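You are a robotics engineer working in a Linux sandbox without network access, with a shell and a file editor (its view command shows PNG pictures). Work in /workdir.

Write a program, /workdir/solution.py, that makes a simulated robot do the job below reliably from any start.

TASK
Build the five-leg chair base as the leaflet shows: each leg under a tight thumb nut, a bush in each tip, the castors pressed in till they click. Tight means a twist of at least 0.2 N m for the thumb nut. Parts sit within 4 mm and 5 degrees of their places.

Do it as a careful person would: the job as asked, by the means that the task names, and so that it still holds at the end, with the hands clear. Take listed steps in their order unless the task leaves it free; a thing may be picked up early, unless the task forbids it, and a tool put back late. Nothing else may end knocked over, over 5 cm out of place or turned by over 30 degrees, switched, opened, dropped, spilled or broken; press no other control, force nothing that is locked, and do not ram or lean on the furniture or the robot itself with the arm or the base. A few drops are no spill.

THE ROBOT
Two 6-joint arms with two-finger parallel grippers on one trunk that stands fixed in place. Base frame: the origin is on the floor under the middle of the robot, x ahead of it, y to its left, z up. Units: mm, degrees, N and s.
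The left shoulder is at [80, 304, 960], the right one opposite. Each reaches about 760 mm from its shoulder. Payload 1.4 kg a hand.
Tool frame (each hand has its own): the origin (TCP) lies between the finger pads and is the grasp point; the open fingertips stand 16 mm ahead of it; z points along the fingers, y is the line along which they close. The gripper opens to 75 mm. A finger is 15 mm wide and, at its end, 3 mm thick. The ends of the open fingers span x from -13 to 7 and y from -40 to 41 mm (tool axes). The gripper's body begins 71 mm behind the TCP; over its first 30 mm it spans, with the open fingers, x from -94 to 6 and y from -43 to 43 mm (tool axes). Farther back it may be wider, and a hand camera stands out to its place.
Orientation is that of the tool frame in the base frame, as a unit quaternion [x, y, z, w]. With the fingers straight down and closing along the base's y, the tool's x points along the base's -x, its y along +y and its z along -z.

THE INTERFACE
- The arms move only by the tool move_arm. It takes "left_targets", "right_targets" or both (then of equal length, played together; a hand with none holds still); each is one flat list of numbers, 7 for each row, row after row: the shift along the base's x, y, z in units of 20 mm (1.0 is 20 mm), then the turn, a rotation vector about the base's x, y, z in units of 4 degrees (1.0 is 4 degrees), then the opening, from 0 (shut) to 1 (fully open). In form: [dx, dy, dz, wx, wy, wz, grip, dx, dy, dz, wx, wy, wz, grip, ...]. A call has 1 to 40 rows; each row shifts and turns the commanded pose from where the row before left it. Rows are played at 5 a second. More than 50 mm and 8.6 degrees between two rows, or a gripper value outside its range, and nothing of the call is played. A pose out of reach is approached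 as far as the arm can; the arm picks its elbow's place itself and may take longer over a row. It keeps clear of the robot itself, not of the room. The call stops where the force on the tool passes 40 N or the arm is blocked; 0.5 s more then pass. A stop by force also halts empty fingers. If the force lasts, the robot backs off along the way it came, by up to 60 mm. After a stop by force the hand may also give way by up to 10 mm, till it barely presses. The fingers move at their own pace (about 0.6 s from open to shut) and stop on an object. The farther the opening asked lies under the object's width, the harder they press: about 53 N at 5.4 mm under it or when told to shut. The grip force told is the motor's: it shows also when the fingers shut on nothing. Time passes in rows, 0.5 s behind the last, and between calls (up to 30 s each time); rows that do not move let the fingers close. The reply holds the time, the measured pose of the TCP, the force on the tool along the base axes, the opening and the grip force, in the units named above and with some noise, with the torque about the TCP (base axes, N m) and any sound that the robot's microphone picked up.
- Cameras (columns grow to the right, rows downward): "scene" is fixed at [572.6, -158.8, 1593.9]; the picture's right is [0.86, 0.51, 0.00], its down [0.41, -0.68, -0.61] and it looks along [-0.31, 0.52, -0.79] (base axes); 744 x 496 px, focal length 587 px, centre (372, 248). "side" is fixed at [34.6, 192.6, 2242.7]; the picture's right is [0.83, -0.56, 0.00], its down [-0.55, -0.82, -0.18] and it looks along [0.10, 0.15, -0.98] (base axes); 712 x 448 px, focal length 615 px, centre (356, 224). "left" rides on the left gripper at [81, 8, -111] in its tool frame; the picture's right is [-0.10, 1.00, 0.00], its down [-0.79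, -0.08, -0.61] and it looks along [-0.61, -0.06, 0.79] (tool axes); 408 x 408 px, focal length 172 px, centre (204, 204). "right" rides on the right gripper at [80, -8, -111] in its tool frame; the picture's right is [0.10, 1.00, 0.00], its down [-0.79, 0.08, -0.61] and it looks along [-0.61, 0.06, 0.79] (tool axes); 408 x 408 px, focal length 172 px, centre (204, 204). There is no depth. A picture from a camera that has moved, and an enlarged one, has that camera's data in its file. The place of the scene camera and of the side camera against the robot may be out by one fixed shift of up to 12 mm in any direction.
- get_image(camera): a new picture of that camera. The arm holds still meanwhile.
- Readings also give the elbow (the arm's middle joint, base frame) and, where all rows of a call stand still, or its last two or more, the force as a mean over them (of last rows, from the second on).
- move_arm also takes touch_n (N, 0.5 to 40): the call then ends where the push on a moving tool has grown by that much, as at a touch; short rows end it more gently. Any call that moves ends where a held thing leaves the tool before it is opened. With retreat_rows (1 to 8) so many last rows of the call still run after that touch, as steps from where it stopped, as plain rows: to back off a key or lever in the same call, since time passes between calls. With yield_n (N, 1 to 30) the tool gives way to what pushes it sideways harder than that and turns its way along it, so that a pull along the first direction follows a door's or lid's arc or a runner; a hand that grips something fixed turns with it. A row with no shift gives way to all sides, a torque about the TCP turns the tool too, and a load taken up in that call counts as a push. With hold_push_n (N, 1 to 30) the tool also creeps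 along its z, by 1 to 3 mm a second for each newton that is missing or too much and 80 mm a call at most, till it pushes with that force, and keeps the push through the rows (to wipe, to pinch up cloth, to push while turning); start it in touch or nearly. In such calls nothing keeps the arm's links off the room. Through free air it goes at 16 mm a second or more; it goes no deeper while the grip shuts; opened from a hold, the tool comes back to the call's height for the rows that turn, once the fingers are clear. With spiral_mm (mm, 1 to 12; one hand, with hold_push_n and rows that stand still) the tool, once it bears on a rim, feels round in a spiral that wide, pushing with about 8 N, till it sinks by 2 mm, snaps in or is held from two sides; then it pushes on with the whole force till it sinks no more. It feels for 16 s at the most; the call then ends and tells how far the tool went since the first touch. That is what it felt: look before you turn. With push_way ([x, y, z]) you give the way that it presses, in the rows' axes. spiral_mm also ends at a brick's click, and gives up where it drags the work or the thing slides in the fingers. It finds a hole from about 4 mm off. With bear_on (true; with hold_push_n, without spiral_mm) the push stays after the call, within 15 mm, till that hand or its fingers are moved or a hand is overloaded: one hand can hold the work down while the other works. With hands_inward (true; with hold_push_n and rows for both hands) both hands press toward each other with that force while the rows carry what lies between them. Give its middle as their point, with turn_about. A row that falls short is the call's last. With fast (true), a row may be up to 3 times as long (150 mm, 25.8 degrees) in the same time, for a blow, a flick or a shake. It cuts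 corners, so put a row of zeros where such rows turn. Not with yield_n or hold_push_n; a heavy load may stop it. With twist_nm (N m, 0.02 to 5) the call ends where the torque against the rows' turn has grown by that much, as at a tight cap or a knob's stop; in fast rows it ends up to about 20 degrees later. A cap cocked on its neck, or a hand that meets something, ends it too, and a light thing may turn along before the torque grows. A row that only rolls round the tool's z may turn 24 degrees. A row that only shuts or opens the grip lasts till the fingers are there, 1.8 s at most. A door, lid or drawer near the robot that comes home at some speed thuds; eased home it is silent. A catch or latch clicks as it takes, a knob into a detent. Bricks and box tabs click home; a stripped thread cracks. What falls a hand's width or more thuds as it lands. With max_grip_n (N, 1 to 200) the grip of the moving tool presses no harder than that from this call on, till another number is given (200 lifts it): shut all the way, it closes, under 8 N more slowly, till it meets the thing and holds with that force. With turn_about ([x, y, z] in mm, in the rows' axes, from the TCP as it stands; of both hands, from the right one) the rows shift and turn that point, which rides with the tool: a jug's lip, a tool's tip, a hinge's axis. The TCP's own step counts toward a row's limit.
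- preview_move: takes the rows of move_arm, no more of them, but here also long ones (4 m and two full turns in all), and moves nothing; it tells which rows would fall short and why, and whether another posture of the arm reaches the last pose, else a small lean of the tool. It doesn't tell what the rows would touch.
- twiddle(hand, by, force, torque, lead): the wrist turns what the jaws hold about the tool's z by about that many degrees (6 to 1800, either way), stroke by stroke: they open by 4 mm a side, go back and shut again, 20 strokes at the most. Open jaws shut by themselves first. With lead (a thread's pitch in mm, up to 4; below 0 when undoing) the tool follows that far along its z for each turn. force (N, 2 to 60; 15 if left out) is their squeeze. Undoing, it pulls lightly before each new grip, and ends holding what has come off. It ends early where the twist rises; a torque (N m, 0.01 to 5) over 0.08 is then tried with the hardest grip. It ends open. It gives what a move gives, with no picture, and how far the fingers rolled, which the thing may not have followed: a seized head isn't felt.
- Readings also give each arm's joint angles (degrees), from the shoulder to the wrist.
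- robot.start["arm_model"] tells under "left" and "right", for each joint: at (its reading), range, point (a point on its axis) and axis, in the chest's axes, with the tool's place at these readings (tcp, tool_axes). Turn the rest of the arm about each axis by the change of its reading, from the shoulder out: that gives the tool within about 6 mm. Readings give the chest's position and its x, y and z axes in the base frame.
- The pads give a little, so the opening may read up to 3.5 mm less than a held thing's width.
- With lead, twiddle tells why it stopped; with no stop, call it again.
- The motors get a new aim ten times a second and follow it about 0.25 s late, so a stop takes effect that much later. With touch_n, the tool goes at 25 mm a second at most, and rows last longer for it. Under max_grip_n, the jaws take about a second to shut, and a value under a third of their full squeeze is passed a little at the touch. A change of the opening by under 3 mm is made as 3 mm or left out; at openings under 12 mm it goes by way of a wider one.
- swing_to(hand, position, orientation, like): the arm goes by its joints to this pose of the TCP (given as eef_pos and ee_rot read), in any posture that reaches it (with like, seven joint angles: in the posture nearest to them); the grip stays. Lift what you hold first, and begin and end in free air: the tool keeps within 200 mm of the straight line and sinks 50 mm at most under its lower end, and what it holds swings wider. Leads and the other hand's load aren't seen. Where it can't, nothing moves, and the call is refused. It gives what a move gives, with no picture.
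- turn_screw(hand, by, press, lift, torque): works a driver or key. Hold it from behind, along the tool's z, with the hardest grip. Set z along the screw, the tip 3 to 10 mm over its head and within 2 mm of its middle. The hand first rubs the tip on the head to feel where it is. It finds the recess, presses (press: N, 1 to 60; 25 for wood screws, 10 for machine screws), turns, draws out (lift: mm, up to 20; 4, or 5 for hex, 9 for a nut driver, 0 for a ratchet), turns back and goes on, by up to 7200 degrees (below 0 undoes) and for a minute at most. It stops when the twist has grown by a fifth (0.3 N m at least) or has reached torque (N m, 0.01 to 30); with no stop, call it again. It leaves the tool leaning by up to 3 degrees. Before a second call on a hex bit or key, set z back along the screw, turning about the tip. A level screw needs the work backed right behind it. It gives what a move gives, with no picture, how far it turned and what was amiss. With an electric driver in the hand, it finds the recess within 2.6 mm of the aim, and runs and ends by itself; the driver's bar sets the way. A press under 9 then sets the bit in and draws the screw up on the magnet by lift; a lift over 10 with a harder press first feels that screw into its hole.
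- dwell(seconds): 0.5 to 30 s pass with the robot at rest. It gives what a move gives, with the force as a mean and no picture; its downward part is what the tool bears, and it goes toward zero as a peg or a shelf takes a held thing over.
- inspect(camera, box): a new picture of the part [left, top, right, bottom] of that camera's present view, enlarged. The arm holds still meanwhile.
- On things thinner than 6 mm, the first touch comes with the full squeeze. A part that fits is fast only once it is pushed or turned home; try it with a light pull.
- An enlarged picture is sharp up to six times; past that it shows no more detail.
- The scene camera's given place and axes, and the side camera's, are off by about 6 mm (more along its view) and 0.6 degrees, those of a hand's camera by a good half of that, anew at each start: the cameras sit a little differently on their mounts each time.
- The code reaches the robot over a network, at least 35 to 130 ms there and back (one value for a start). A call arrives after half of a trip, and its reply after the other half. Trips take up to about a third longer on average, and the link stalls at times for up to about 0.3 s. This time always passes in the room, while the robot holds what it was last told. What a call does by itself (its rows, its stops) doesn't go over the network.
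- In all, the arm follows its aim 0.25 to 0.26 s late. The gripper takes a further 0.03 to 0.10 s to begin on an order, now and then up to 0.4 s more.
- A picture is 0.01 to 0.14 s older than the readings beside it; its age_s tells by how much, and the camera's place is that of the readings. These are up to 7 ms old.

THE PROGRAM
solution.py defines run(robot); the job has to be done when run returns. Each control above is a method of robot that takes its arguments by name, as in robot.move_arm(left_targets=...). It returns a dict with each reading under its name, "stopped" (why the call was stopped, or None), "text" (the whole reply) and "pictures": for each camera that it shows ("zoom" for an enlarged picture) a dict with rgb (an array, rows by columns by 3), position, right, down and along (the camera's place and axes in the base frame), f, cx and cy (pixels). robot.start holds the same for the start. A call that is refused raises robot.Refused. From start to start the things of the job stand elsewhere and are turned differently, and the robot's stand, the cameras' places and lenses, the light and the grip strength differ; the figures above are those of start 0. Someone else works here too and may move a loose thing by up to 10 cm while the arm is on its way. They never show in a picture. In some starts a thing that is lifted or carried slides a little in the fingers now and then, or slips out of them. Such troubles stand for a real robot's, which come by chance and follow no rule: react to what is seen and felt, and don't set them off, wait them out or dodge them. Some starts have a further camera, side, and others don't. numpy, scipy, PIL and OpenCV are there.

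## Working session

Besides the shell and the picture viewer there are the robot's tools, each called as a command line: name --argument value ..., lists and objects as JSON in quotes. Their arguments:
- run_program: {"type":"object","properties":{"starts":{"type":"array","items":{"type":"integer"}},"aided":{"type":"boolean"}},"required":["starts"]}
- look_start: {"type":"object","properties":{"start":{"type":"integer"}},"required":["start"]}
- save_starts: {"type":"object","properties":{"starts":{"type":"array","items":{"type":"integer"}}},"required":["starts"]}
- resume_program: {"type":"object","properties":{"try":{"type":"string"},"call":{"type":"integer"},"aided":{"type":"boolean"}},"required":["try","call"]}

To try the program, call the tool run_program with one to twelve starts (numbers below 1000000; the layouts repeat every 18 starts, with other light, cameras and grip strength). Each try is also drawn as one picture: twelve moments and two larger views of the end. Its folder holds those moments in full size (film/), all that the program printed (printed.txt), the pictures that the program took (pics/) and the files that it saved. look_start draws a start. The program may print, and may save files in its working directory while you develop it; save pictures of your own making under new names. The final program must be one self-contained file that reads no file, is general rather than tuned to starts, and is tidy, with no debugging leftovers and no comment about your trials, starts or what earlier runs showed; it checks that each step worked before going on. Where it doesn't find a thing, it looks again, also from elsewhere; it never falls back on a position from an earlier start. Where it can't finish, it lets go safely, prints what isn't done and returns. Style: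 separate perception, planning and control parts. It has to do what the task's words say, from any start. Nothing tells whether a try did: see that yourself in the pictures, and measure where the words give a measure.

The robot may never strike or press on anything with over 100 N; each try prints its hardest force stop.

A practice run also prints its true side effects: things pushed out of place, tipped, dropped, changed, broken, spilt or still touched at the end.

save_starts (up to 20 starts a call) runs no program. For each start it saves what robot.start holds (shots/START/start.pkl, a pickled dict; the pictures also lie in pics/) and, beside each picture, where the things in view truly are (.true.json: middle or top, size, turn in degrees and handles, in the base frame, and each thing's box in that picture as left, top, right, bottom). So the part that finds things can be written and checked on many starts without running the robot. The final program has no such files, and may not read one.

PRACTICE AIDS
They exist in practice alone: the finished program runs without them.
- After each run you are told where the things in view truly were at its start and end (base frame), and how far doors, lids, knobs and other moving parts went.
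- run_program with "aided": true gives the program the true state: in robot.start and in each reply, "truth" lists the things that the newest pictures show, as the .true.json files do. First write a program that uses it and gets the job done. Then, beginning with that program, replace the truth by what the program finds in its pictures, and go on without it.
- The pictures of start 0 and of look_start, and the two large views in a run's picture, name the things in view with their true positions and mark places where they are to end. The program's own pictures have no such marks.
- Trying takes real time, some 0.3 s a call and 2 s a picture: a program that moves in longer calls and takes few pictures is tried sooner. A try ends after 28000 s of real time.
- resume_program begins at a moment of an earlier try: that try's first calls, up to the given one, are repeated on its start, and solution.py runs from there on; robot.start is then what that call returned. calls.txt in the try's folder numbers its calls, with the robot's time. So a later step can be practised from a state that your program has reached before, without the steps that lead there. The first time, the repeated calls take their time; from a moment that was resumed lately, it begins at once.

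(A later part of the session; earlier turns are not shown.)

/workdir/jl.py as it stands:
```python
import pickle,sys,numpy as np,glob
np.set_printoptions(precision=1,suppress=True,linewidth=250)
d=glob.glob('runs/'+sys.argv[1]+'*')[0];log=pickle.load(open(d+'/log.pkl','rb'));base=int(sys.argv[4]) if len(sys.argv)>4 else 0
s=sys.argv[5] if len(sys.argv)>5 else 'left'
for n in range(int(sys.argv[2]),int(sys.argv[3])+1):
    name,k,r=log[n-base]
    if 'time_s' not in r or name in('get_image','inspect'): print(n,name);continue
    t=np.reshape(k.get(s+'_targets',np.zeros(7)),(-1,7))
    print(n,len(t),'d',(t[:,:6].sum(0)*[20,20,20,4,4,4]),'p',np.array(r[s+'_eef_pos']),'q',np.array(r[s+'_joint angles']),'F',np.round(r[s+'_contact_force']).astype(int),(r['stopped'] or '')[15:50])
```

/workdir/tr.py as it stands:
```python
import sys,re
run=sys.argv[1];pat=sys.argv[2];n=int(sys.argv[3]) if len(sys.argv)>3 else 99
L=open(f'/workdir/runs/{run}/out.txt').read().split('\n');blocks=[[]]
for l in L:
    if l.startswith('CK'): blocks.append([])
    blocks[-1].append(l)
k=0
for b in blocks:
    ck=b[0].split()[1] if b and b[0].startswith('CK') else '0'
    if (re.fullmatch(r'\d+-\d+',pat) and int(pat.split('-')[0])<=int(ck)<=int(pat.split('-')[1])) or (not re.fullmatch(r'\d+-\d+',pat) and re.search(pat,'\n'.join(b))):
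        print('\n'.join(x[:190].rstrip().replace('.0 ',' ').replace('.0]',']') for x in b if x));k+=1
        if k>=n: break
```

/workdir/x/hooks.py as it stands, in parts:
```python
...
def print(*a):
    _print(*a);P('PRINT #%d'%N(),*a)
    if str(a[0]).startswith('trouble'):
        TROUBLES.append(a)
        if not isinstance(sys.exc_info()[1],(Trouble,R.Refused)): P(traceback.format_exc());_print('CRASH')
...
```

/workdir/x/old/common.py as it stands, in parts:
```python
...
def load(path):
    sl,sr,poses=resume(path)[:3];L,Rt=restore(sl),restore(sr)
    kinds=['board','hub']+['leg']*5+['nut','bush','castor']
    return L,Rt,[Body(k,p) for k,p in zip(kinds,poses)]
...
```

```bash
cd /workdir && grep -n "STRETCHED\b.*=\|JOINT_LOW *=\|JOINT_HIGH *=\|^ENTRY\|^TIPS" m/* | head; cat > t57.py <<'E'
import pickle,glob,re,numpy as np,collections
rows=[]
for d in sorted(glob.glob('runs/05[12]_start*')):
    log=pickle.load(open(d+'/log.pkl','rb'))
    for l in open(d+'/out.txt'):
        m=re.match(r'  lower #(\d+) (.*)',l)
        if m:
            n=int(m.group(1));ms=[np.array(x.split(),float) for x in re.findall(r'\[([^\]]*)\]',m.group(2))]
            if not ms: continue
            name,k,r=log[n]
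            side='left' if 'left_targets' in k else 'right'
            if side+'_joint angles' not in r: continue
            el=np.median([log[n-i][2][side+'_joint angles'][3] for i in range(len(ms)) if side+'_joint angles' in log[n-i][2]])
            rows.append((el,len(ms),np.linalg.norm(ms[-1]*[1,1,.7]),np.linalg.norm(ms[0]*[1,1,.7])))
rows=np.array(rows)
for a,b in zip([0,26,29,32,35,38,42,46,50,60,80,120,130,136],[26,29,32,35,38,42,46,50,60,80,120,130,136,180]):
    s=rows[(rows[:,0]>=a)&(rows[:,0]<b)]
    if len(s): print(a,b,len(s),'tries %.1f'%s[:,1].mean(),'fail %.2f'%(s[:,2]>4.6).mean(),'first %.1f'%np.median(s[:,3]))
E
python t57.py; python jl.py 052_start101 924 930;  python jl.py 052_start94 966 973
```

```text
m/20_models.py:264:JOINT_LOW = np.array([-145.0, -85.0, 23.0, -87.0, 4.0, -117.0])     # the elbow is kept a little bent
m/20_models.py:265:JOINT_HIGH = np.array([145.0, 116.0, 172.0, 87.0, 176.0, 117.0])
m/20_models.py:266:STRETCHED = 36.0            # with the elbow straighter than this, friction reads as a large force
m/45_scene.py:11:TIPS = {"leg": np.array([LEG_HOLE, 0, 0]), "nut": np.zeros(3), "bush": np.zeros(3), "castor": -CASTOR_STEM * UP}
m/45_scene.py:13:ENTRY = {"leg": STUD_TOP - CHANNEL_FLOOR, "nut": STUD_TOP - CHANNEL_FLOOR - LEG_HEIGHT, "bush": BUSH_BODY,
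0 26 10 tries 6.7 fail 0.90 first 7.2
26 29 4 tries 4.2 fail 0.00 first 6.0
29 32 1 tries 2.0 fail 0.00 first 2.0
32 35 3 tries 2.7 fail 0.00 first 2.4
35 38 10 tries 2.4 fail 0.00 first 1.9
38 42 17 tries 1.7 fail 0.00 first 1.5
42 46 31 tries 2.0 fail 0.00 first 1.7
46 50 28 tries 2.0 fail 0.00 first 1.7
50 60 120 tries 1.6 fail 0.00 first 1.5
60 80 211 tries 1.5 fail 0.00 first 1.4
80 120 310 tries 1.4 fail 0.01 first 1.3
120 130 47 tries 1.4 fail 0.00 first 1.2
130 136 34 tries 1.3 fail 0.00 first 1.2
136 180 26 tries 1.5 fail 0.00 first 1.2
924 14 d [ -0.6  -0.1 -64.4   1.5   1.7  -0.2] p [ 415.  -185.5  817.1] q [ 54.8  67.6   0.   39.3  45.9 104.5  48.9] F [ 1 -2  2] 
925 3 d [ 4.4 -2.7 20.8 -1.8 -0.5 -0.5] p [ 417.8 -185.   818.4] q [ 54.7  67.5   0.   39.3  45.6 105.3  48.7] F [-7  9 -2] 
926 10 d [ 4.5  3.2 59.9 -1.2 -1.7  0. ] p [ 410.7 -181.4  824. ] q [ 54.9  68.1   0.   36.1  50.3 104.6  48.1] F [-10  13 -17] 
927 9 d [-8.7  5.4 -2.6  1.7  1.6 -1. ] p [ 409.6 -181.   824.6] q [ 55.   68.2   0.   35.9  50.7 104.6  48. ] F [ -2   3 -14] 
928 3 d [ -1.3  -4.1 -49.9   1.5   0.9  -0.1] p [ 408.7 -181.8  822.4] q [ 55.1  68.4   0.   35.9  50.4 104.6  48. ] F [ 5 -7  0] 
929 3 d [-0.8 -0.8 -2.2  0.   0.  -0.1] p [ 408.2 -182.1  822.2] q [ 55.2  68.4   0.   36.   50.4 104.7  48. ] F [-4  5 -1] 
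930 6 d [-0.3  4.1 50.3 -1.2 -0.9 -0.2] p [ 407.  -178.1  857.3] q [ 55.1  65.2   0.   34.3  54.7 104.7  48. ] F [ 2 -3 -2] 
966 16 d [ -5.9   0.6 -92.7   2.9   4.1   3.2] p [ 472.  -188.3  824.6] q [48.9 68.7  0.  39.3 34.6 96.3 42.2] F [-6  8  3] 
967 15 d [ 0.5 -0.5  1.5  0.1 -0.1 -0.1] p [ 474.  -189.2  829. ] q [48.8 69.   0.  37.9 35.4 96.4 42. ] F [1 1 3] 
968 3 d [ 4.5 -1.5 22.7 -1.4 -1.  -0.6] p [ 475.5 -188.4  832.1] q [49.  68.7  0.  37.9 35.3 97.4 40.9] F [-8 10 -2] 
969 10 d [ 1.9  5.  63.  -0.5 -2.2 -0.9] p [ 456.8 -180.9  839.3] q [49.7 68.3  0.  34.9 43.2 96.8 39.5] F [-14  12 -14] 
970 9 d [-20.3   9.1  -1.6   3.8   2.9  -2.2] p [ 455.3 -182.   840.8] q [49.9 68.3  0.  34.5 43.5 96.6 38.5] F [  8 -12 -10] 
971 3 d [ -0.4  -6.9 -49.7   1.6   0.5  -0.6] p [ 454.2 -183.1  838.2] q [50.2 68.4  0.  35.  42.9 96.9 38.4] F [  9 -12   1] 
972 3 d [-1.  -1.1 -2.6  0.2 -0.3 -0.1] p [ 453.2 -183.5  838.3] q [50.3 68.4  0.  34.8 43.1 97.  38.3] F [ 7 -8  1] 
973 6 d [-2.7  4.9 51.3 -1.1 -0.8 -0.7] p [ 450.5 -178.1  869.5] q [50.1 65.4  0.  33.7 47.2 96.9 38.2] F [ 2 -3 -4] 
```

```bash
cd /workdir && python tr.py 052_start93 1000-1180 | grep -v '^  lower\|^  held' | cut -c1-180 | head -70
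```

```text
CK 1026 t2119 cpu598
MOVE Pick castor [270 262 836] t0 171/0.97 c57 l t16 J5+7 J6+100 el132 op67
  !! move_arm #1031 None ['heard: snap']
  grasp w53.2/48.6 [1.2 0 -0.7 0 0.5 0]
  sink #1031 h3.1 [-8.9 -2.2 -0.6 11.3 0.1] Fz0
  occupant #1037 castor 3 0.95 NOT [-0.5 1.2 2.1 -0.4 -0.3 -85]
CK 1037 t2135 cpu601
MOVE Pick castor [271 267 835] t0 152/0.95 c55 l t15 J5+7 J6+99 el132 op67
  grasp w53.7/48.6 [0.4 0 0.6 0 -0.2 0]
  sink #1042 h3.2 [-10.8 -0.7 -1.7 11.9 -0] Fz0
  occupant #1048 castor 3 0.95 NOT [-0.2 1.1 2.4 -0.4 -0.3 -84.8]
CK 1048 t2151 cpu603
MOVE Pick castor [272 264 835] t0 151/0.95 c55 l t0 J5-2 J6+91 el142 op67
  grasp w48.5/48.6 [0.2 0 0.1 0 -0 0]
  sink #1053 h2.4 [-0.3 0.6 -0.5 0.3 -0] Fz0
  sink #1055 h0.1 [-14.2 -11.7 -2.7 2.6 3.8] Fz4
  press [-15 -13.6 0.9] 9/849.9 -0/850.4
  occupant #1062 castor 3 0.35 NOT [-1.2 -0.8 4.9 0.9 2 -78.6]
PRINT #1062 trouble: the castor does not sit at its place
  occupant #1072 castor 3 0.33 NOT [-0.2 -0.2 7.9 -0.3 0.3 -72.4]
  occupant #1075 castor 3 0.87 NOT [-0.7 0.3 1.6 -0.6 -0.3 -84.7]
  find [247.9 250.9] False cpu8 ['leg [325 302 766] t174 91/0.87']
survey #1085 1 missing [0, 0, 0, 1] weak []
  find [247.9 250.9] True cpu41 ['castor [434 299 797] t168 29/0.52']
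survey #1095 1 missing [0, 0, 0, 0] weak ['castor [434 299 797] t168 29/0.52']
CK 1095 t2227 cpu660
MOVE Pick castor [258 254 835] t1 159/0.87 c63 l t1 J5-2 J6-59 el141 op67
  grasp w48.3/48.6 [0.2 0 0.3 0 0.1 0]
  sink #1100 h1.6 [0.6 1.1 -0.6 0.2 -0] Fz0
  !! move_arm #1102 None ['heard: thud, thud']
  sink #1102 h-2.8 [-22.7 23.2 4.1 2.4 19.3] Fz0
  press [-24.1 25.1 -3.3] 6/838.1 0/839.0
PRINT #1111 trouble: the hub is not where it was
BOARD MOVED [492.3 194.4 748.4]
  occupant #1121 castor 3 0.88 NOT [0.3 0.5 1.2 -0.2 -1.4 -84.6]
  occupant #1124 castor 3 0.87 NOT [0 1.2 1.2 -0.2 -2.1 -84.5]
  find [228.3 276.6] False cpu10 []
survey #1134 1 missing [1, 0, 0, 0] weak ['castor [437 296 797] t168 29/0.52']
  find [228.3 276.6] True cpu15 ['leg [376 482 759] t0 109/0.92']
survey #1144 1 missing [0, 0, 0, 0] weak ['castor [437 296 797] t168 29/0.52']
CK 1144 t2346 cpu696
MOVE Pick castor [231 275 834] t2 141/0.87 c66 l t14 J5-4 J6-44 el134 op67
  grasp w53.9/48.6 [0.1 0 -0.2 0 -0.1 -0]
  sink #1149 h2.8 [-10.5 -3.4 -8.3 9 -0.2] Fz-0
PRINT #1151 trouble: the left arm was sent out of its reach
  occupant #1161 castor 3 0.87 NOT [1.8 0.2 3.4 -0.4 1.2 -83.8]
  occupant #1164 castor 3 0.94 NOT [1.3 0.3 2.4 0.1 0.3 -83.7]
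  find [228.9 271.1] False cpu0 []
survey #1174 1 missing [0, 0, 0, 0] weak ['castor [437 296 797] t168 29/0.52']
CK 1174 t2410 cpu702
MOVE Pick castor [240 266 836] t0 169/0.94 c65 l t10 J5+4 J6-31 el133 op67
PRINT #1174 not done: a castor is in and has been pressed, but it was not heard to click
  occupant #1177 castor 0 0.85 home [-0 -0.3 1.8 -0.1 0.2 0.1]
  occupant #1180 castor 3 0.86 home [0 -0 2.8 -0.2 -0.5 -83.6]
PRINT #1181 not done: 3 of the 5 places lack their leg
PRINT #1181 not done: 3 of the 5 places lack their nut
PRINT #1181 not done: 3 of the 5 places lack their bush
PRINT #1181 not done: 3 of the 5 places lack their castor
PRINT #1181 not done: a castor is in, but turned by 84 degrees
END t2428 cpu705 rss431
```

```bash
cd /workdir && python tr.py 052_start105 'PRINT #1081' | cut -c1-230; python jl.py 052_start105 1060 1078; python tr.py 052_start94 'PRINT #1131' | cut -c1-230;  python tr.py 052_start97 'PRINT #805' | cut -c1-230; grep -n "^def shoulder" -A4 m/*.py; grep -h 'heard' runs/052_start*/out.txt | sed 's/.*heard/heard/' | sort | uniq -c
```

```text
CK 1050 t2185 cpu385
MOVE Pick castor [399  20 779] t47 177/0.94 c23 l t17 J5-17 J6+72 el64 op67
  recheck #1055 True 0.93 [0.4 0.4 0.4 0 -0.1 -0.1]
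  lower #1057 [-1.1 1.5 -2.1] [-0 0.6 -1.1]
  grasp w48.4/48.6 [0.8 0 -0.6 0 -0.1 0]
  held #1061 0.96 [0.9 0 0.6 0.3 0.1 0.3] tilt47
  dest 1 [594. 171. 806.] t0 l t30 J5-2 J6-5 el48
  held #1066 0.90 [0.1 -0 0.1 0.1 0.1 0.1] tilt2
  seat #1066 1 corr [-6 3.9 0.1] off [-12.5 5.6 34.7] cam[-0.3 0.4 0.1 -0 -0.1 -0] hub 0.94[-0.9 0.5 0 0.1] leg 0.95[-0 0.8 0 -0.3] bush 0.84[-0.2 0.3 0 0]
  held #1070 0.91 [-0.3 0.1 0.9 -0.2 -3 -0] tilt1
  seat #1070 1 corr [-5.4 0.9 1.1] off [-4.6 0.6 34.1] cam[-1 0.9 1.1 0 0.1 0.1] hub 0.72[-1.6 0.1 0 0.3] leg 0.55[-1.4 -1.3 0 1.8] bush 0.51[-0.4 0.6 0 0]
  held #1074 0.92 [0 -0 -0.1 -0 0 -0] tilt4
  seat #1074 1 corr [-6.9 4.5 -0.2] off [-33.5 9.1 20.9] cam[-0.1 -0 -0.2 -0 -0.1 -0] hub 0.87[3.1 -1.1 0 -0.5] leg 0.94[1 1.2 0 -1.3] bush 0.87[-0.1 0 0 0]
  lower #1081 [-21.4 4.2 -9.6] [-16.6 2.1 -12.1] [-28.1 4.5 -4] [-24.7 1.8 -0.1] [-27.2 3.3 -7] [-25.5 0.7 3.4] [-26.9 0.8 0.8]
PRINT #1081 trouble: the hand met something on its way down
  held #1086 0.90 [3.8 0 -8.6 0.1 15.2 0.1] tilt15
  dest None [296.  48. 769.] t47 l t5 J5+0 J6+0 el73
  held #1089 0.89 [0.1 0 -0.3 -1 0.8 -0.4] tilt52
  lower #1092 [-1.3 1.4 1.2] [2.1 -1.7 1.4] [-0.3 0.3 1.1]
  recheck #1097 True 0.88 [-8.1 8.4 -9.6 -7.9 -8.6 5]
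  occupant #1104 castor 1 0.15 NOT [-0 0 7.4 0.1 -0.1 -32.8]
  occupant #1107 castor 1 0.19 NOT [0.2 0.1 15.4 0.9 -0.2 -89.8]
  occupant #1110 bush 1 0.86 home [-0.2 -0.2 0.2 0.1 0 0]
  find [576.8 170.5] False cpu3 []
survey #1120 1 missing [0, 0, 0, 0] weak ['bush [399 257 802] t77 22/0.58', 'bush [646 168 771] t0 78/0.66', 'castor [627  86 778] t90 105/0.64']
1060 get_image
1061 inspect
1062 13 d [206.5 145.3  57.5   7.8 -50.9 -57.4] p [604.4 157.5 876.1] q [14.4 68.7  0.  21.5 67.2 87.8 -4.5] F [ 9 -2 -1] 
1063 14 d [ -9.   -5.8 -31.6   0.1   1.9   0.3] p [601.1 156.9 870.1] q [14.5 61.1  0.  38.1 57.  87.5 -5. ] F [-11   4  -1] 
1064 get_image
1065 inspect
1066 inspect
1067 15 d [ 7.  -4.3  5.7 -0.  -0.2  0.6] p [610.1 152.  871.3] q [14.9 69.3  0.  21.7 65.2 88.2 -4.1] F [6 0 0] 
1068 get_image
1069 inspect
1070 inspect
1071 15 d [-12.    2.8   0.2   1.2   2.5  -0.5] p [594.5 156.1 859.4] q [15.  69.   0.  24.4 67.1 88.5 -4.7] F [ 0  1 -2] 
1072 get_image
1073 inspect
1074 inspect
1075 14 d [  5.3  -2.2 -22.2  -0.3   0.3   0.5] p [605.7 151.9 852.2] q [15.1 70.7  0.  22.8 64.8 88.4 -4. ] F [4 1 0] 
1076 15 d [-1.  -0.9  2.8  0.  -0.  -0. ] p [609.9 150.  849.8] q [15.1 71.8  0.  21.4 64.3 88.4 -3.9] F [ 7 -1 -1] 
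1077 15 d [-0.9 -0.4  2.9  0.  -0.  -0. ] p [599.1 152.3 857.7] q [15.2 67.2  0.  28.6 63.1 88.4 -3.9] F [-13   4  -3] 
1078 15 d [-0.7 -0.9  1.4  0.1 -0.  -0.1] p [602.3 149.7 861.7] q [15.3 69.3  0.  23.6 65.4 88.7 -3.5] F [ 4 -1  1] 
CK 1095 t2227 cpu426
MOVE Pick castor [456 -21 776] t48 171/0.98 c13 l t18 J5+18 J6-87 el58 op67
  recheck #1100 True 0.96 [0.5 0.8 1.1 -0.7 0.4 -0]
  lower #1101 [0.3 1.4 -0.2]
  grasp w48.3/48.6 [-2.7 0 0 0 0 0]
  held #1105 0.96 [-0.9 0.3 -1.1 -0.1 -0 0.4] tilt47
  dest 0 [608. 135. 804.] t0 l t30 J5+13 J6+21 el55
  held #1110 0.95 [-1 -0 0.3 0 -2.6 -0.1] tilt1
  seat #1110 0 corr [-1.5 0.4 0.1] off [-5.2 4.3 42.5] cam[-0.1 -0.1 0.1 -0 -0 -0] hub 0.98[0 -0.2 0 0] leg 0.95[-1 0.3 0 0.1] bush 0.87[0 -0.2 0 0]
  held #1114 0.99 [-0 -0.1 -0 0.1 -0.1 0] tilt3
  seat #1114 0 corr [-3.9 -2.2 0.4] off [-12.2 3 22.1] cam[-0.4 -0.1 0.4 -0.1 -0 -0.1] hub 0.83[-0.1 -0.1 0 -0.1] leg 0.97[-1.2 -0.1 0 0.4] bush 0.91[0.1 -0.3 0 0]
  held #1118 0.95 [-0.1 0 0.2 -0 0.1 -0] tilt1
  seat #1118 0 corr [-1.8 0.7 0] off [-9.5 3.3 45.4] cam[-0.2 -0 0 0 -0.1 0] hub 0.93[-0.1 -0.1 0 0.1] leg 0.94[-1.1 0.4 0 0.1] bush 0.86[-0.1 0 0 0]
  lower #1123 [-1.2 -0.8 -5.2] [-5.6 1 0.3] [-8.9 3 -12] [-2.6 0.3 2.4] [-2.7 0.5 -1.1]
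  held #1126 0.97 [4.5 0 -11.3 -0.2 20.2 -0.1] tilt21
  peck #1126 -- aside [0.7 0.1] at [-2 0.6 22.1] h 14.8 end [-18.6 -1.9] Fz-1 el24
  held #1130 0.97 [0.2 -0 -1.3 0.1 2.6 -0] tilt4
  seat #1130 0 corr [-6.6 -4.2 -0.4] off [-0.5 -5.9 59.7] cam[0.3 -0.5 -0.4 -0 -0 -0] hub 0.30[0.5 -0.3 0 -0.2] leg 0.43[-0.9 1.5 0 0] bush 0.32[0 -0.4 0 0]
PRINT #1131 trouble: the hub does not show
  held #1136 0.96 [0 -0 -0.1 0 0 -0.1] tilt5
  dest None [343. 549. 767.] t47 l t3 J5+0 J6-26 el87
  held #1139 0.93 [-0.4 0 0.5 -0.1 -0.3 0] tilt47
  lower #1142 [-0.4 -1.3 3.2] [0.3 0.8 3.2] [-0.9 -0.7 2.8]
  recheck #1147 True 0.93 [0.9 -0.9 1 0.7 -0 0.2]
  occupant #1154 castor 0 0.22 NOT [-0 -0 11.7 0.9 -1.1 -28.6]
  occupant #1157 castor 0 0.14 NOT [0.2 -0.2 2.8 -1.5 -0.9 106.5]
  occupant #1160 bush 0 0.88 home [-0.4 0 0.2 -0 -0.4 -0]
  find [619 124.1] False cpu4 []
survey #1170 1 missing [0, 0, 0, 0] weak ['nut [753 -48 752] t0 42/0.57']
CK 770 t1574 cpu283
MOVE Pick castor [319  20 792] t47 169/0.90 c14 l t17 J5-8 J6+28 el64 op67
  recheck #775 True 0.89 [0.2 0.2 -0.2 0.6 0.3 0.2]
  lower #776 [0.4 1.3 0.3]
  grasp w48.3/48.6 [0.7 0 1.7 0 0 0]
  held #780 0.95 [0.2 -0.2 -1.1 0.3 -0.1 -0.1] tilt47
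  dest 4 [608. 167. 818.] t0 l t30 J5-4 J6-4 el50
  held #785 0.88 [-0 -0.1 0.1 0.2 0.1 -0] tilt1
  seat #785 4 corr [0.5 -0.4 -0.2] off [-5.9 5.1 42.1] cam[-0.1 0.3 -0.2 -0.1 -0.1 -0] hub 0.97[0.9 -1.1 0 0.2] leg 0.90[-0.5 0.6 0 -0.2] bush 0.79[0.1 0.3 0 0]
  held #789 0.88 [-0 0 0.1 -0 0 -0] tilt2
  seat #789 4 corr [-0.1 -0 -0] off [-5 2.8 40.5] cam[-0.1 0.3 -0 -0 -0.1 -0] hub 0.99[-0.5 -0.6 0 0.3] leg 0.93[0.2 1.1 0 -0.9] bush 0.80[0 0.3 0 0]
  held #793 0.87 [-0.1 -0 -0.1 -0 -0.1 -0] tilt2
  seat #793 4 corr [-4.9 3.3 0.3] off [-5.4 2.1 41] cam[-0.5 0.4 0.3 -0 -0.1 0] hub 0.93[-0.6 0.4 0 0.1] leg 0.91[0.1 1.2 0 -1] bush 0.80[-0.1 0.4 0 0]
  lower #798 [1.6 -3.5 -8.2] [-2.9 0.1 -10.5] [2.9 -0.3 7.7] [-6.5 1.4 -13.2] [-2.4 -0.3 0.6]
  held #801 0.87 [4.3 0.2 -14.4 -0.1 24.9 0.2] tilt27
  peck #801 -- aside [0.7 -0.2] at [-1.7 -0.5 23.8] h 19.1 end [-19.1 7] Fz1 el24
  held #805 0.93 [-0.1 -0 0.1 0.3 0.2 0.1] tilt2
  seat #805 4 corr [-2.5 -5.1 0.1] off [-2.6 -5.1 60.8] cam[0.1 -0.1 0.1 -0.2 0 0.1] hub 0.70[-0.4 0 0 -0.1] leg 0.14[-0.4 -0.1 0 -0.2] bush 0.15[0 0.5 0 0]
PRINT #805 trouble: the bush does not show under the castor
  held #810 0.94 [-0.4 -0 0.5 0.1 -0.4 -0] tilt3
  dest None [281.  95. 781.] t47 l t7 J5+0 J6+2 el112
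  held #813 0.92 [0.1 -0.1 0.1 -0.1 0.1 -0.1] tilt48
  lower #814 [-0.7 -0.7 -0.2]
  recheck #819 True 0.86 [-0 2.6 0 0.2 -1.1 1.2]
  occupant #826 castor 4 0.16 NOT [0 -0.2 18.1 0.6 0 -35.8]
  occupant #829 castor 4 0.10 NOT [-0.4 -0.4 8.7 -0.3 -1.8 112]
  occupant #832 bush 4 0.81 home [0.2 -0.7 1.4 0.3 0.5 -0]
  find [612.2 162.2] False cpu0 []
survey #842 1 missing [0, 0, 0, 0] weak ['leg [588 606 775] t0 101/0.63', 'bush [355 128 783] t0 71/0.62']
m/20_models.py:274:def shoulder(side):
m/20_models.py-275-    return np.array([60.0, -300.0 * MIRROR[side], 960.0])
m/20_models.py-276-
m/20_models.py-277-
m/20_models.py-278-def link_poses(side, joints):
      1 heard to click
     16 heard: snap']
     16 heard: thud']
      3 heard: thud, thud']
      1 heard: thud, thud, thud']
```

```bash
cd /workdir && cat m/45_scene.py && sed -n 255,300p m/20_models.py
```

```text
# =============================================================================
# Perception: what is known of the work place
# =============================================================================

PLACES = range(5)
SPOKES = turn_z(72.0 * np.array(PLACES))
BEARERS = {"leg": (), "nut": (), "bush": ("leg",), "castor": ("leg", "bush")}
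# The point of a part that meets the stud or enters the hole first.
TIPS = {"leg": np.array([LEG_HOLE, 0, 0]), "nut": np.zeros(3), "bush": np.zeros(3), "castor": -CASTOR_STEM * UP}
# How far above its seat a part meets the stud or the rim.
ENTRY = {"leg": STUD_TOP - CHANNEL_FLOOR, "nut": STUD_TOP - CHANNEL_FLOOR - LEG_HEIGHT, "bush": BUSH_BODY,
         "castor": CASTOR_STEM}
# How far a part in its seat may be shifted along and turned about the axes at its tip.
PLAY = {"leg": [0.7, 0.7, 1, 0.5, 0.5, 1.5], "nut": [0.6, 0.6, 2, 0.5, 0.5, 0], "bush": [0.6, 0.6, 2, 1, 1, 0],
        "castor": [0.6, 0.6, 2, 1, 1, 5]}


class Scene:
    """The fixtures, the parts that lie about, and those that are fitted (by kind and place)."""

    def __init__(self, board, hub, leaflet):
        self.board, self.hub, self.leaflet = board, hub, leaflet
        self.mount = Body("mount", np.eye(4))
        self.loose, self.fitted = [], {}
        self.fast = set()           # the nuts that were felt tight and the castors that clicked
        self.shunned = []           # parts as they were to be put down where something unseen was in the way
        self.surveyed = False
        self.settle()

    @property
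    def level(self):
        return self.board.position[2]

    def settle(self):
        """Maps the things that do not move."""
        self.ground = Relief(self.level - BOARD_THICKNESS).plus(
            [self.board, self.leaflet, self.mount, Body("offside", self.board.pose)])

    def assembly(self):
        return [self.hub, *self.fitted.values()]

    def bodies(self):
        return [self.board, *self.assembly(), *self.loose]

    def relief(self, without=()):
        """The heights of all but the given bodies; before the survey, all lies under a blanket."""
        relief = self.ground.plus([body for body in self.assembly() + self.loose if body not in without])
        if not self.surveyed:
            relief.heights = np.maximum(relief.heights, self.level + 90)
        return relief

    def seat(self, kind, place):
        """The pose in which a part of this kind is to end at that place."""
        spoke = self.hub.pose @ SPOKES[place]
        if kind == "leg":
            return spoke @ shift(STUD_RADIUS - LEG_HOLE, 0, CHANNEL_FLOOR)
        if kind == "nut":
            return spoke @ shift(STUD_RADIUS, 0, CHANNEL_FLOOR + LEG_HEIGHT)
        if kind == "bush":
            return self.fitted["leg", place].pose @ shift(LEG_SOCKET, 0, LEG_HEIGHT - BUSH_BODY)
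        return shift(*self.fitted["bush", place].position + BUSH_HEIGHT * UP) @ turn_z(heading(spoke[:3, 0]))

    def offset(self, kind, place, pose):
        """Where the tip of a part with this pose is, from where it is to end."""
        return transform(pose, TIPS[kind]) - transform(self.seat(kind, place), TIPS[kind])

    def swing(self, kind, place, pose):
        """How far a part with this pose is turned about the upright from its seat; a round one never is."""
        return (kind not in ROUND) * wrap(heading(pose[:3, 0]) - heading(self.seat(kind, place)[:3, 0]))

    def is_home(self, kind, place, pose):
        """Whether a part with this pose is at its place; a castor that has clicked is, however its wheels trail."""
        clicked = kind == "castor" and (kind, place) in self.fast
        turn = np.hypot(angle_between(pose[:3, 2], UP), 0 if clicked else self.swing(kind, place, pose))
        return length(self.offset(kind, place, pose)) < 2.6 + clicked and turn < 3.5 + clicked

    def fit(self, part, place):
        """Notes a part as fitted, with the swing with which it was seen as far as its seat allows."""
        seat, swing = self.seat(part.kind, place), self.swing(part.kind, place, part.pose)
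        swing = np.clip(swing, -1.5, 1.5) if part.kind == "leg" else swing
        part.pose = about_upright(transform(seat, TIPS[part.kind]), swing) @ seat
        self.fitted[part.kind, place] = part

    def place_under(self, kind, pose):
        """The open place in whose seat a part with this pose stands, if there is one."""
        for place in self.open_places(kind):
            offset = self.offset(kind, place, pose)
            if length(offset[:2]) < 3.5 and offset[2] < ENTRY[kind] + 2 and pose[2, 2] > 0.97:
                return place
        return None

    def is_on_table(self, points):
        """Which points are over the part of the table where things of the job may lie."""
        x, y, _ = np.moveaxis(transform(inverse(self.board.pose), points), -1, 0)
        return (x > -BOARD_HALF[0] - 45) & (y < BOARD_HALF[1] + 12)

    def overhangs(self, hubs):
        """How far each socket lies beyond the board's edge, for one or many poses of the hub."""
        sockets = transform(inverse(self.board.pose) @ hubs, transform(SPOKES, [SOCKET_RADIUS, 0, 0]))
        return (abs(sockets[..., :2]) - BOARD_HALF).max(-1)

    def open_places(self, kind):
        """The places that lack a part of this kind and have what must be there before it."""
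        before = ORDER[:ORDER.index(kind)]
        return [place for place in PLACES if (kind, place) not in self.fitted
                and all((other, place) in self.fitted for other in before)]

    def missing(self, kind):
        """How many parts of this kind are nowhere known."""
        return len(PLACES) - sum(body.kind == kind for body in self.bodies())

    def lacks_parts(self):
        return any(self.missing(kind) > 0 for kind in ORDER)

    def supply(self, kind):
        """The loose parts of a kind; of too many, the most clearly seen."""
        parts = sorted((part for part in self.loose if part.kind == kind), key=lambda part: -part.merit)
        return parts[:len(parts) + self.missing(kind)]

    def drop_phantoms(self):
        """Forgets faintly seen parts of which there would be too many."""
        self.loose = [part for part in self.loose if part.support > 0.72 or part in self.supply(part.kind)]

    def carry(self, motion, but=()):
        """Moves the hub and all that is fitted to it."""
        for body in self.assembly():
            if body not in but:
                body.pose = motion @ body.pose

    def move_board(self, pose):
        """Gives the board another pose, and takes along all that is on it."""
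        motion, on_board = pose @ inverse(self.board.pose), Relief(0.0).plus([self.board])
        for body in [self.board] + [part for part in self.loose if on_board.top(middle(part)) > 0]:
            body.pose = motion @ body.pose
        self.carry(motion)
        self.settle()


def occupant(views, scene, kind, place):
    """The part of this kind that best explains the views of a seat, be it home or not."""
    seat = scene.seat(kind, place)
    tip, poses = transform(seat, TIPS[kind]), seat[None]
    if kind == "leg":
        yaw, pitch = grid(np.arange(-30, 31, 3.0), np.arange(0, 10, 3.0))
        poses = about_upright(tip, yaw) @ seat @ shift(LEG_SOCKET) @ turn_y(pitch) @ shift(-LEG_SOCKET)
    if kind == "castor":
        poses = about_upright(tip, np.arange(0, 360, 6.0)) @ seat
    rough = best_rated(views[1:] or views, kind, poses, np.outer(np.arange(0, ENTRY[kind] + 1, 1.5), UP))
    home, *others = (fit_part(views if kind == "leg" else views[1:] or views, kind, pose,
                              hinged(pose @ shift(*TIPS[kind]), pose[:3, 3], PLAY[kind]), scene.bodies())
                     for pose in (seat, *rough))
    other = most_telling(others)
    return other if other.merit > home.merit + 6 else home
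    def solids(self):
        return [(self.pose @ pose, half, is_round) for pose, half, is_round in self.shape.solids]


# =============================================================================
# Model of the arms
# =============================================================================

MIRROR = {"left": -1, "right": 1}
JOINT_LOW = np.array([-145.0, -85.0, 23.0, -87.0, 4.0, -117.0])     # the elbow is kept a little bent
JOINT_HIGH = np.array([145.0, 116.0, 172.0, 87.0, 176.0, 117.0])
STRETCHED = 36.0            # with the elbow straighter than this, friction reads as a large force
UPPER_ARM, FOREARM, WRIST_LINK = 264.0, (-60.0, 245.0), 74.0
WRIST_TO_TCP = np.array([44.0, 0.0, 166.3])
FINGERTIP = 16.0
FULL_OPENING = 75.0
FINGERS_DOWN = turn_y(180)


def shoulder(side):
    return np.array([60.0, -300.0 * MIRROR[side], 960.0])


def link_poses(side, joints):
    """Poses of the six links and of the tool for one or many sets of joint angles."""
    q, mirror = np.moveaxis(np.asarray(joints, float), -1, 0), MIRROR[side]
    steps = [shift(*shoulder(side)) @ turn_z(mirror * q[0]),
             shift(20) @ turn_y(q[1]),
             shift(z=UPPER_ARM) @ turn_y(q[2]),
             shift(FOREARM[0], 0, FOREARM[1]) @ turn_y(q[3]),
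             shift(z=WRIST_LINK) @ turn_x(mirror * (q[4] - 90)),
             turn_z(mirror * q[5]),
             shift(*WRIST_TO_TCP)]
    return list(itertools.accumulate(steps, np.matmul))


def forward(side, joints):
    return link_poses(side, joints)[-1]


def backward(side, tool):
    """Joint angles for one or many tool poses; where the arm is too short, it is stretched toward them."""
    mirror = MIRROR[side]
    wrist = transform(tool, -WRIST_TO_TCP) - shoulder(side)
    swing = heading(wrist)
    local = turn_z(-swing) @ tool
```

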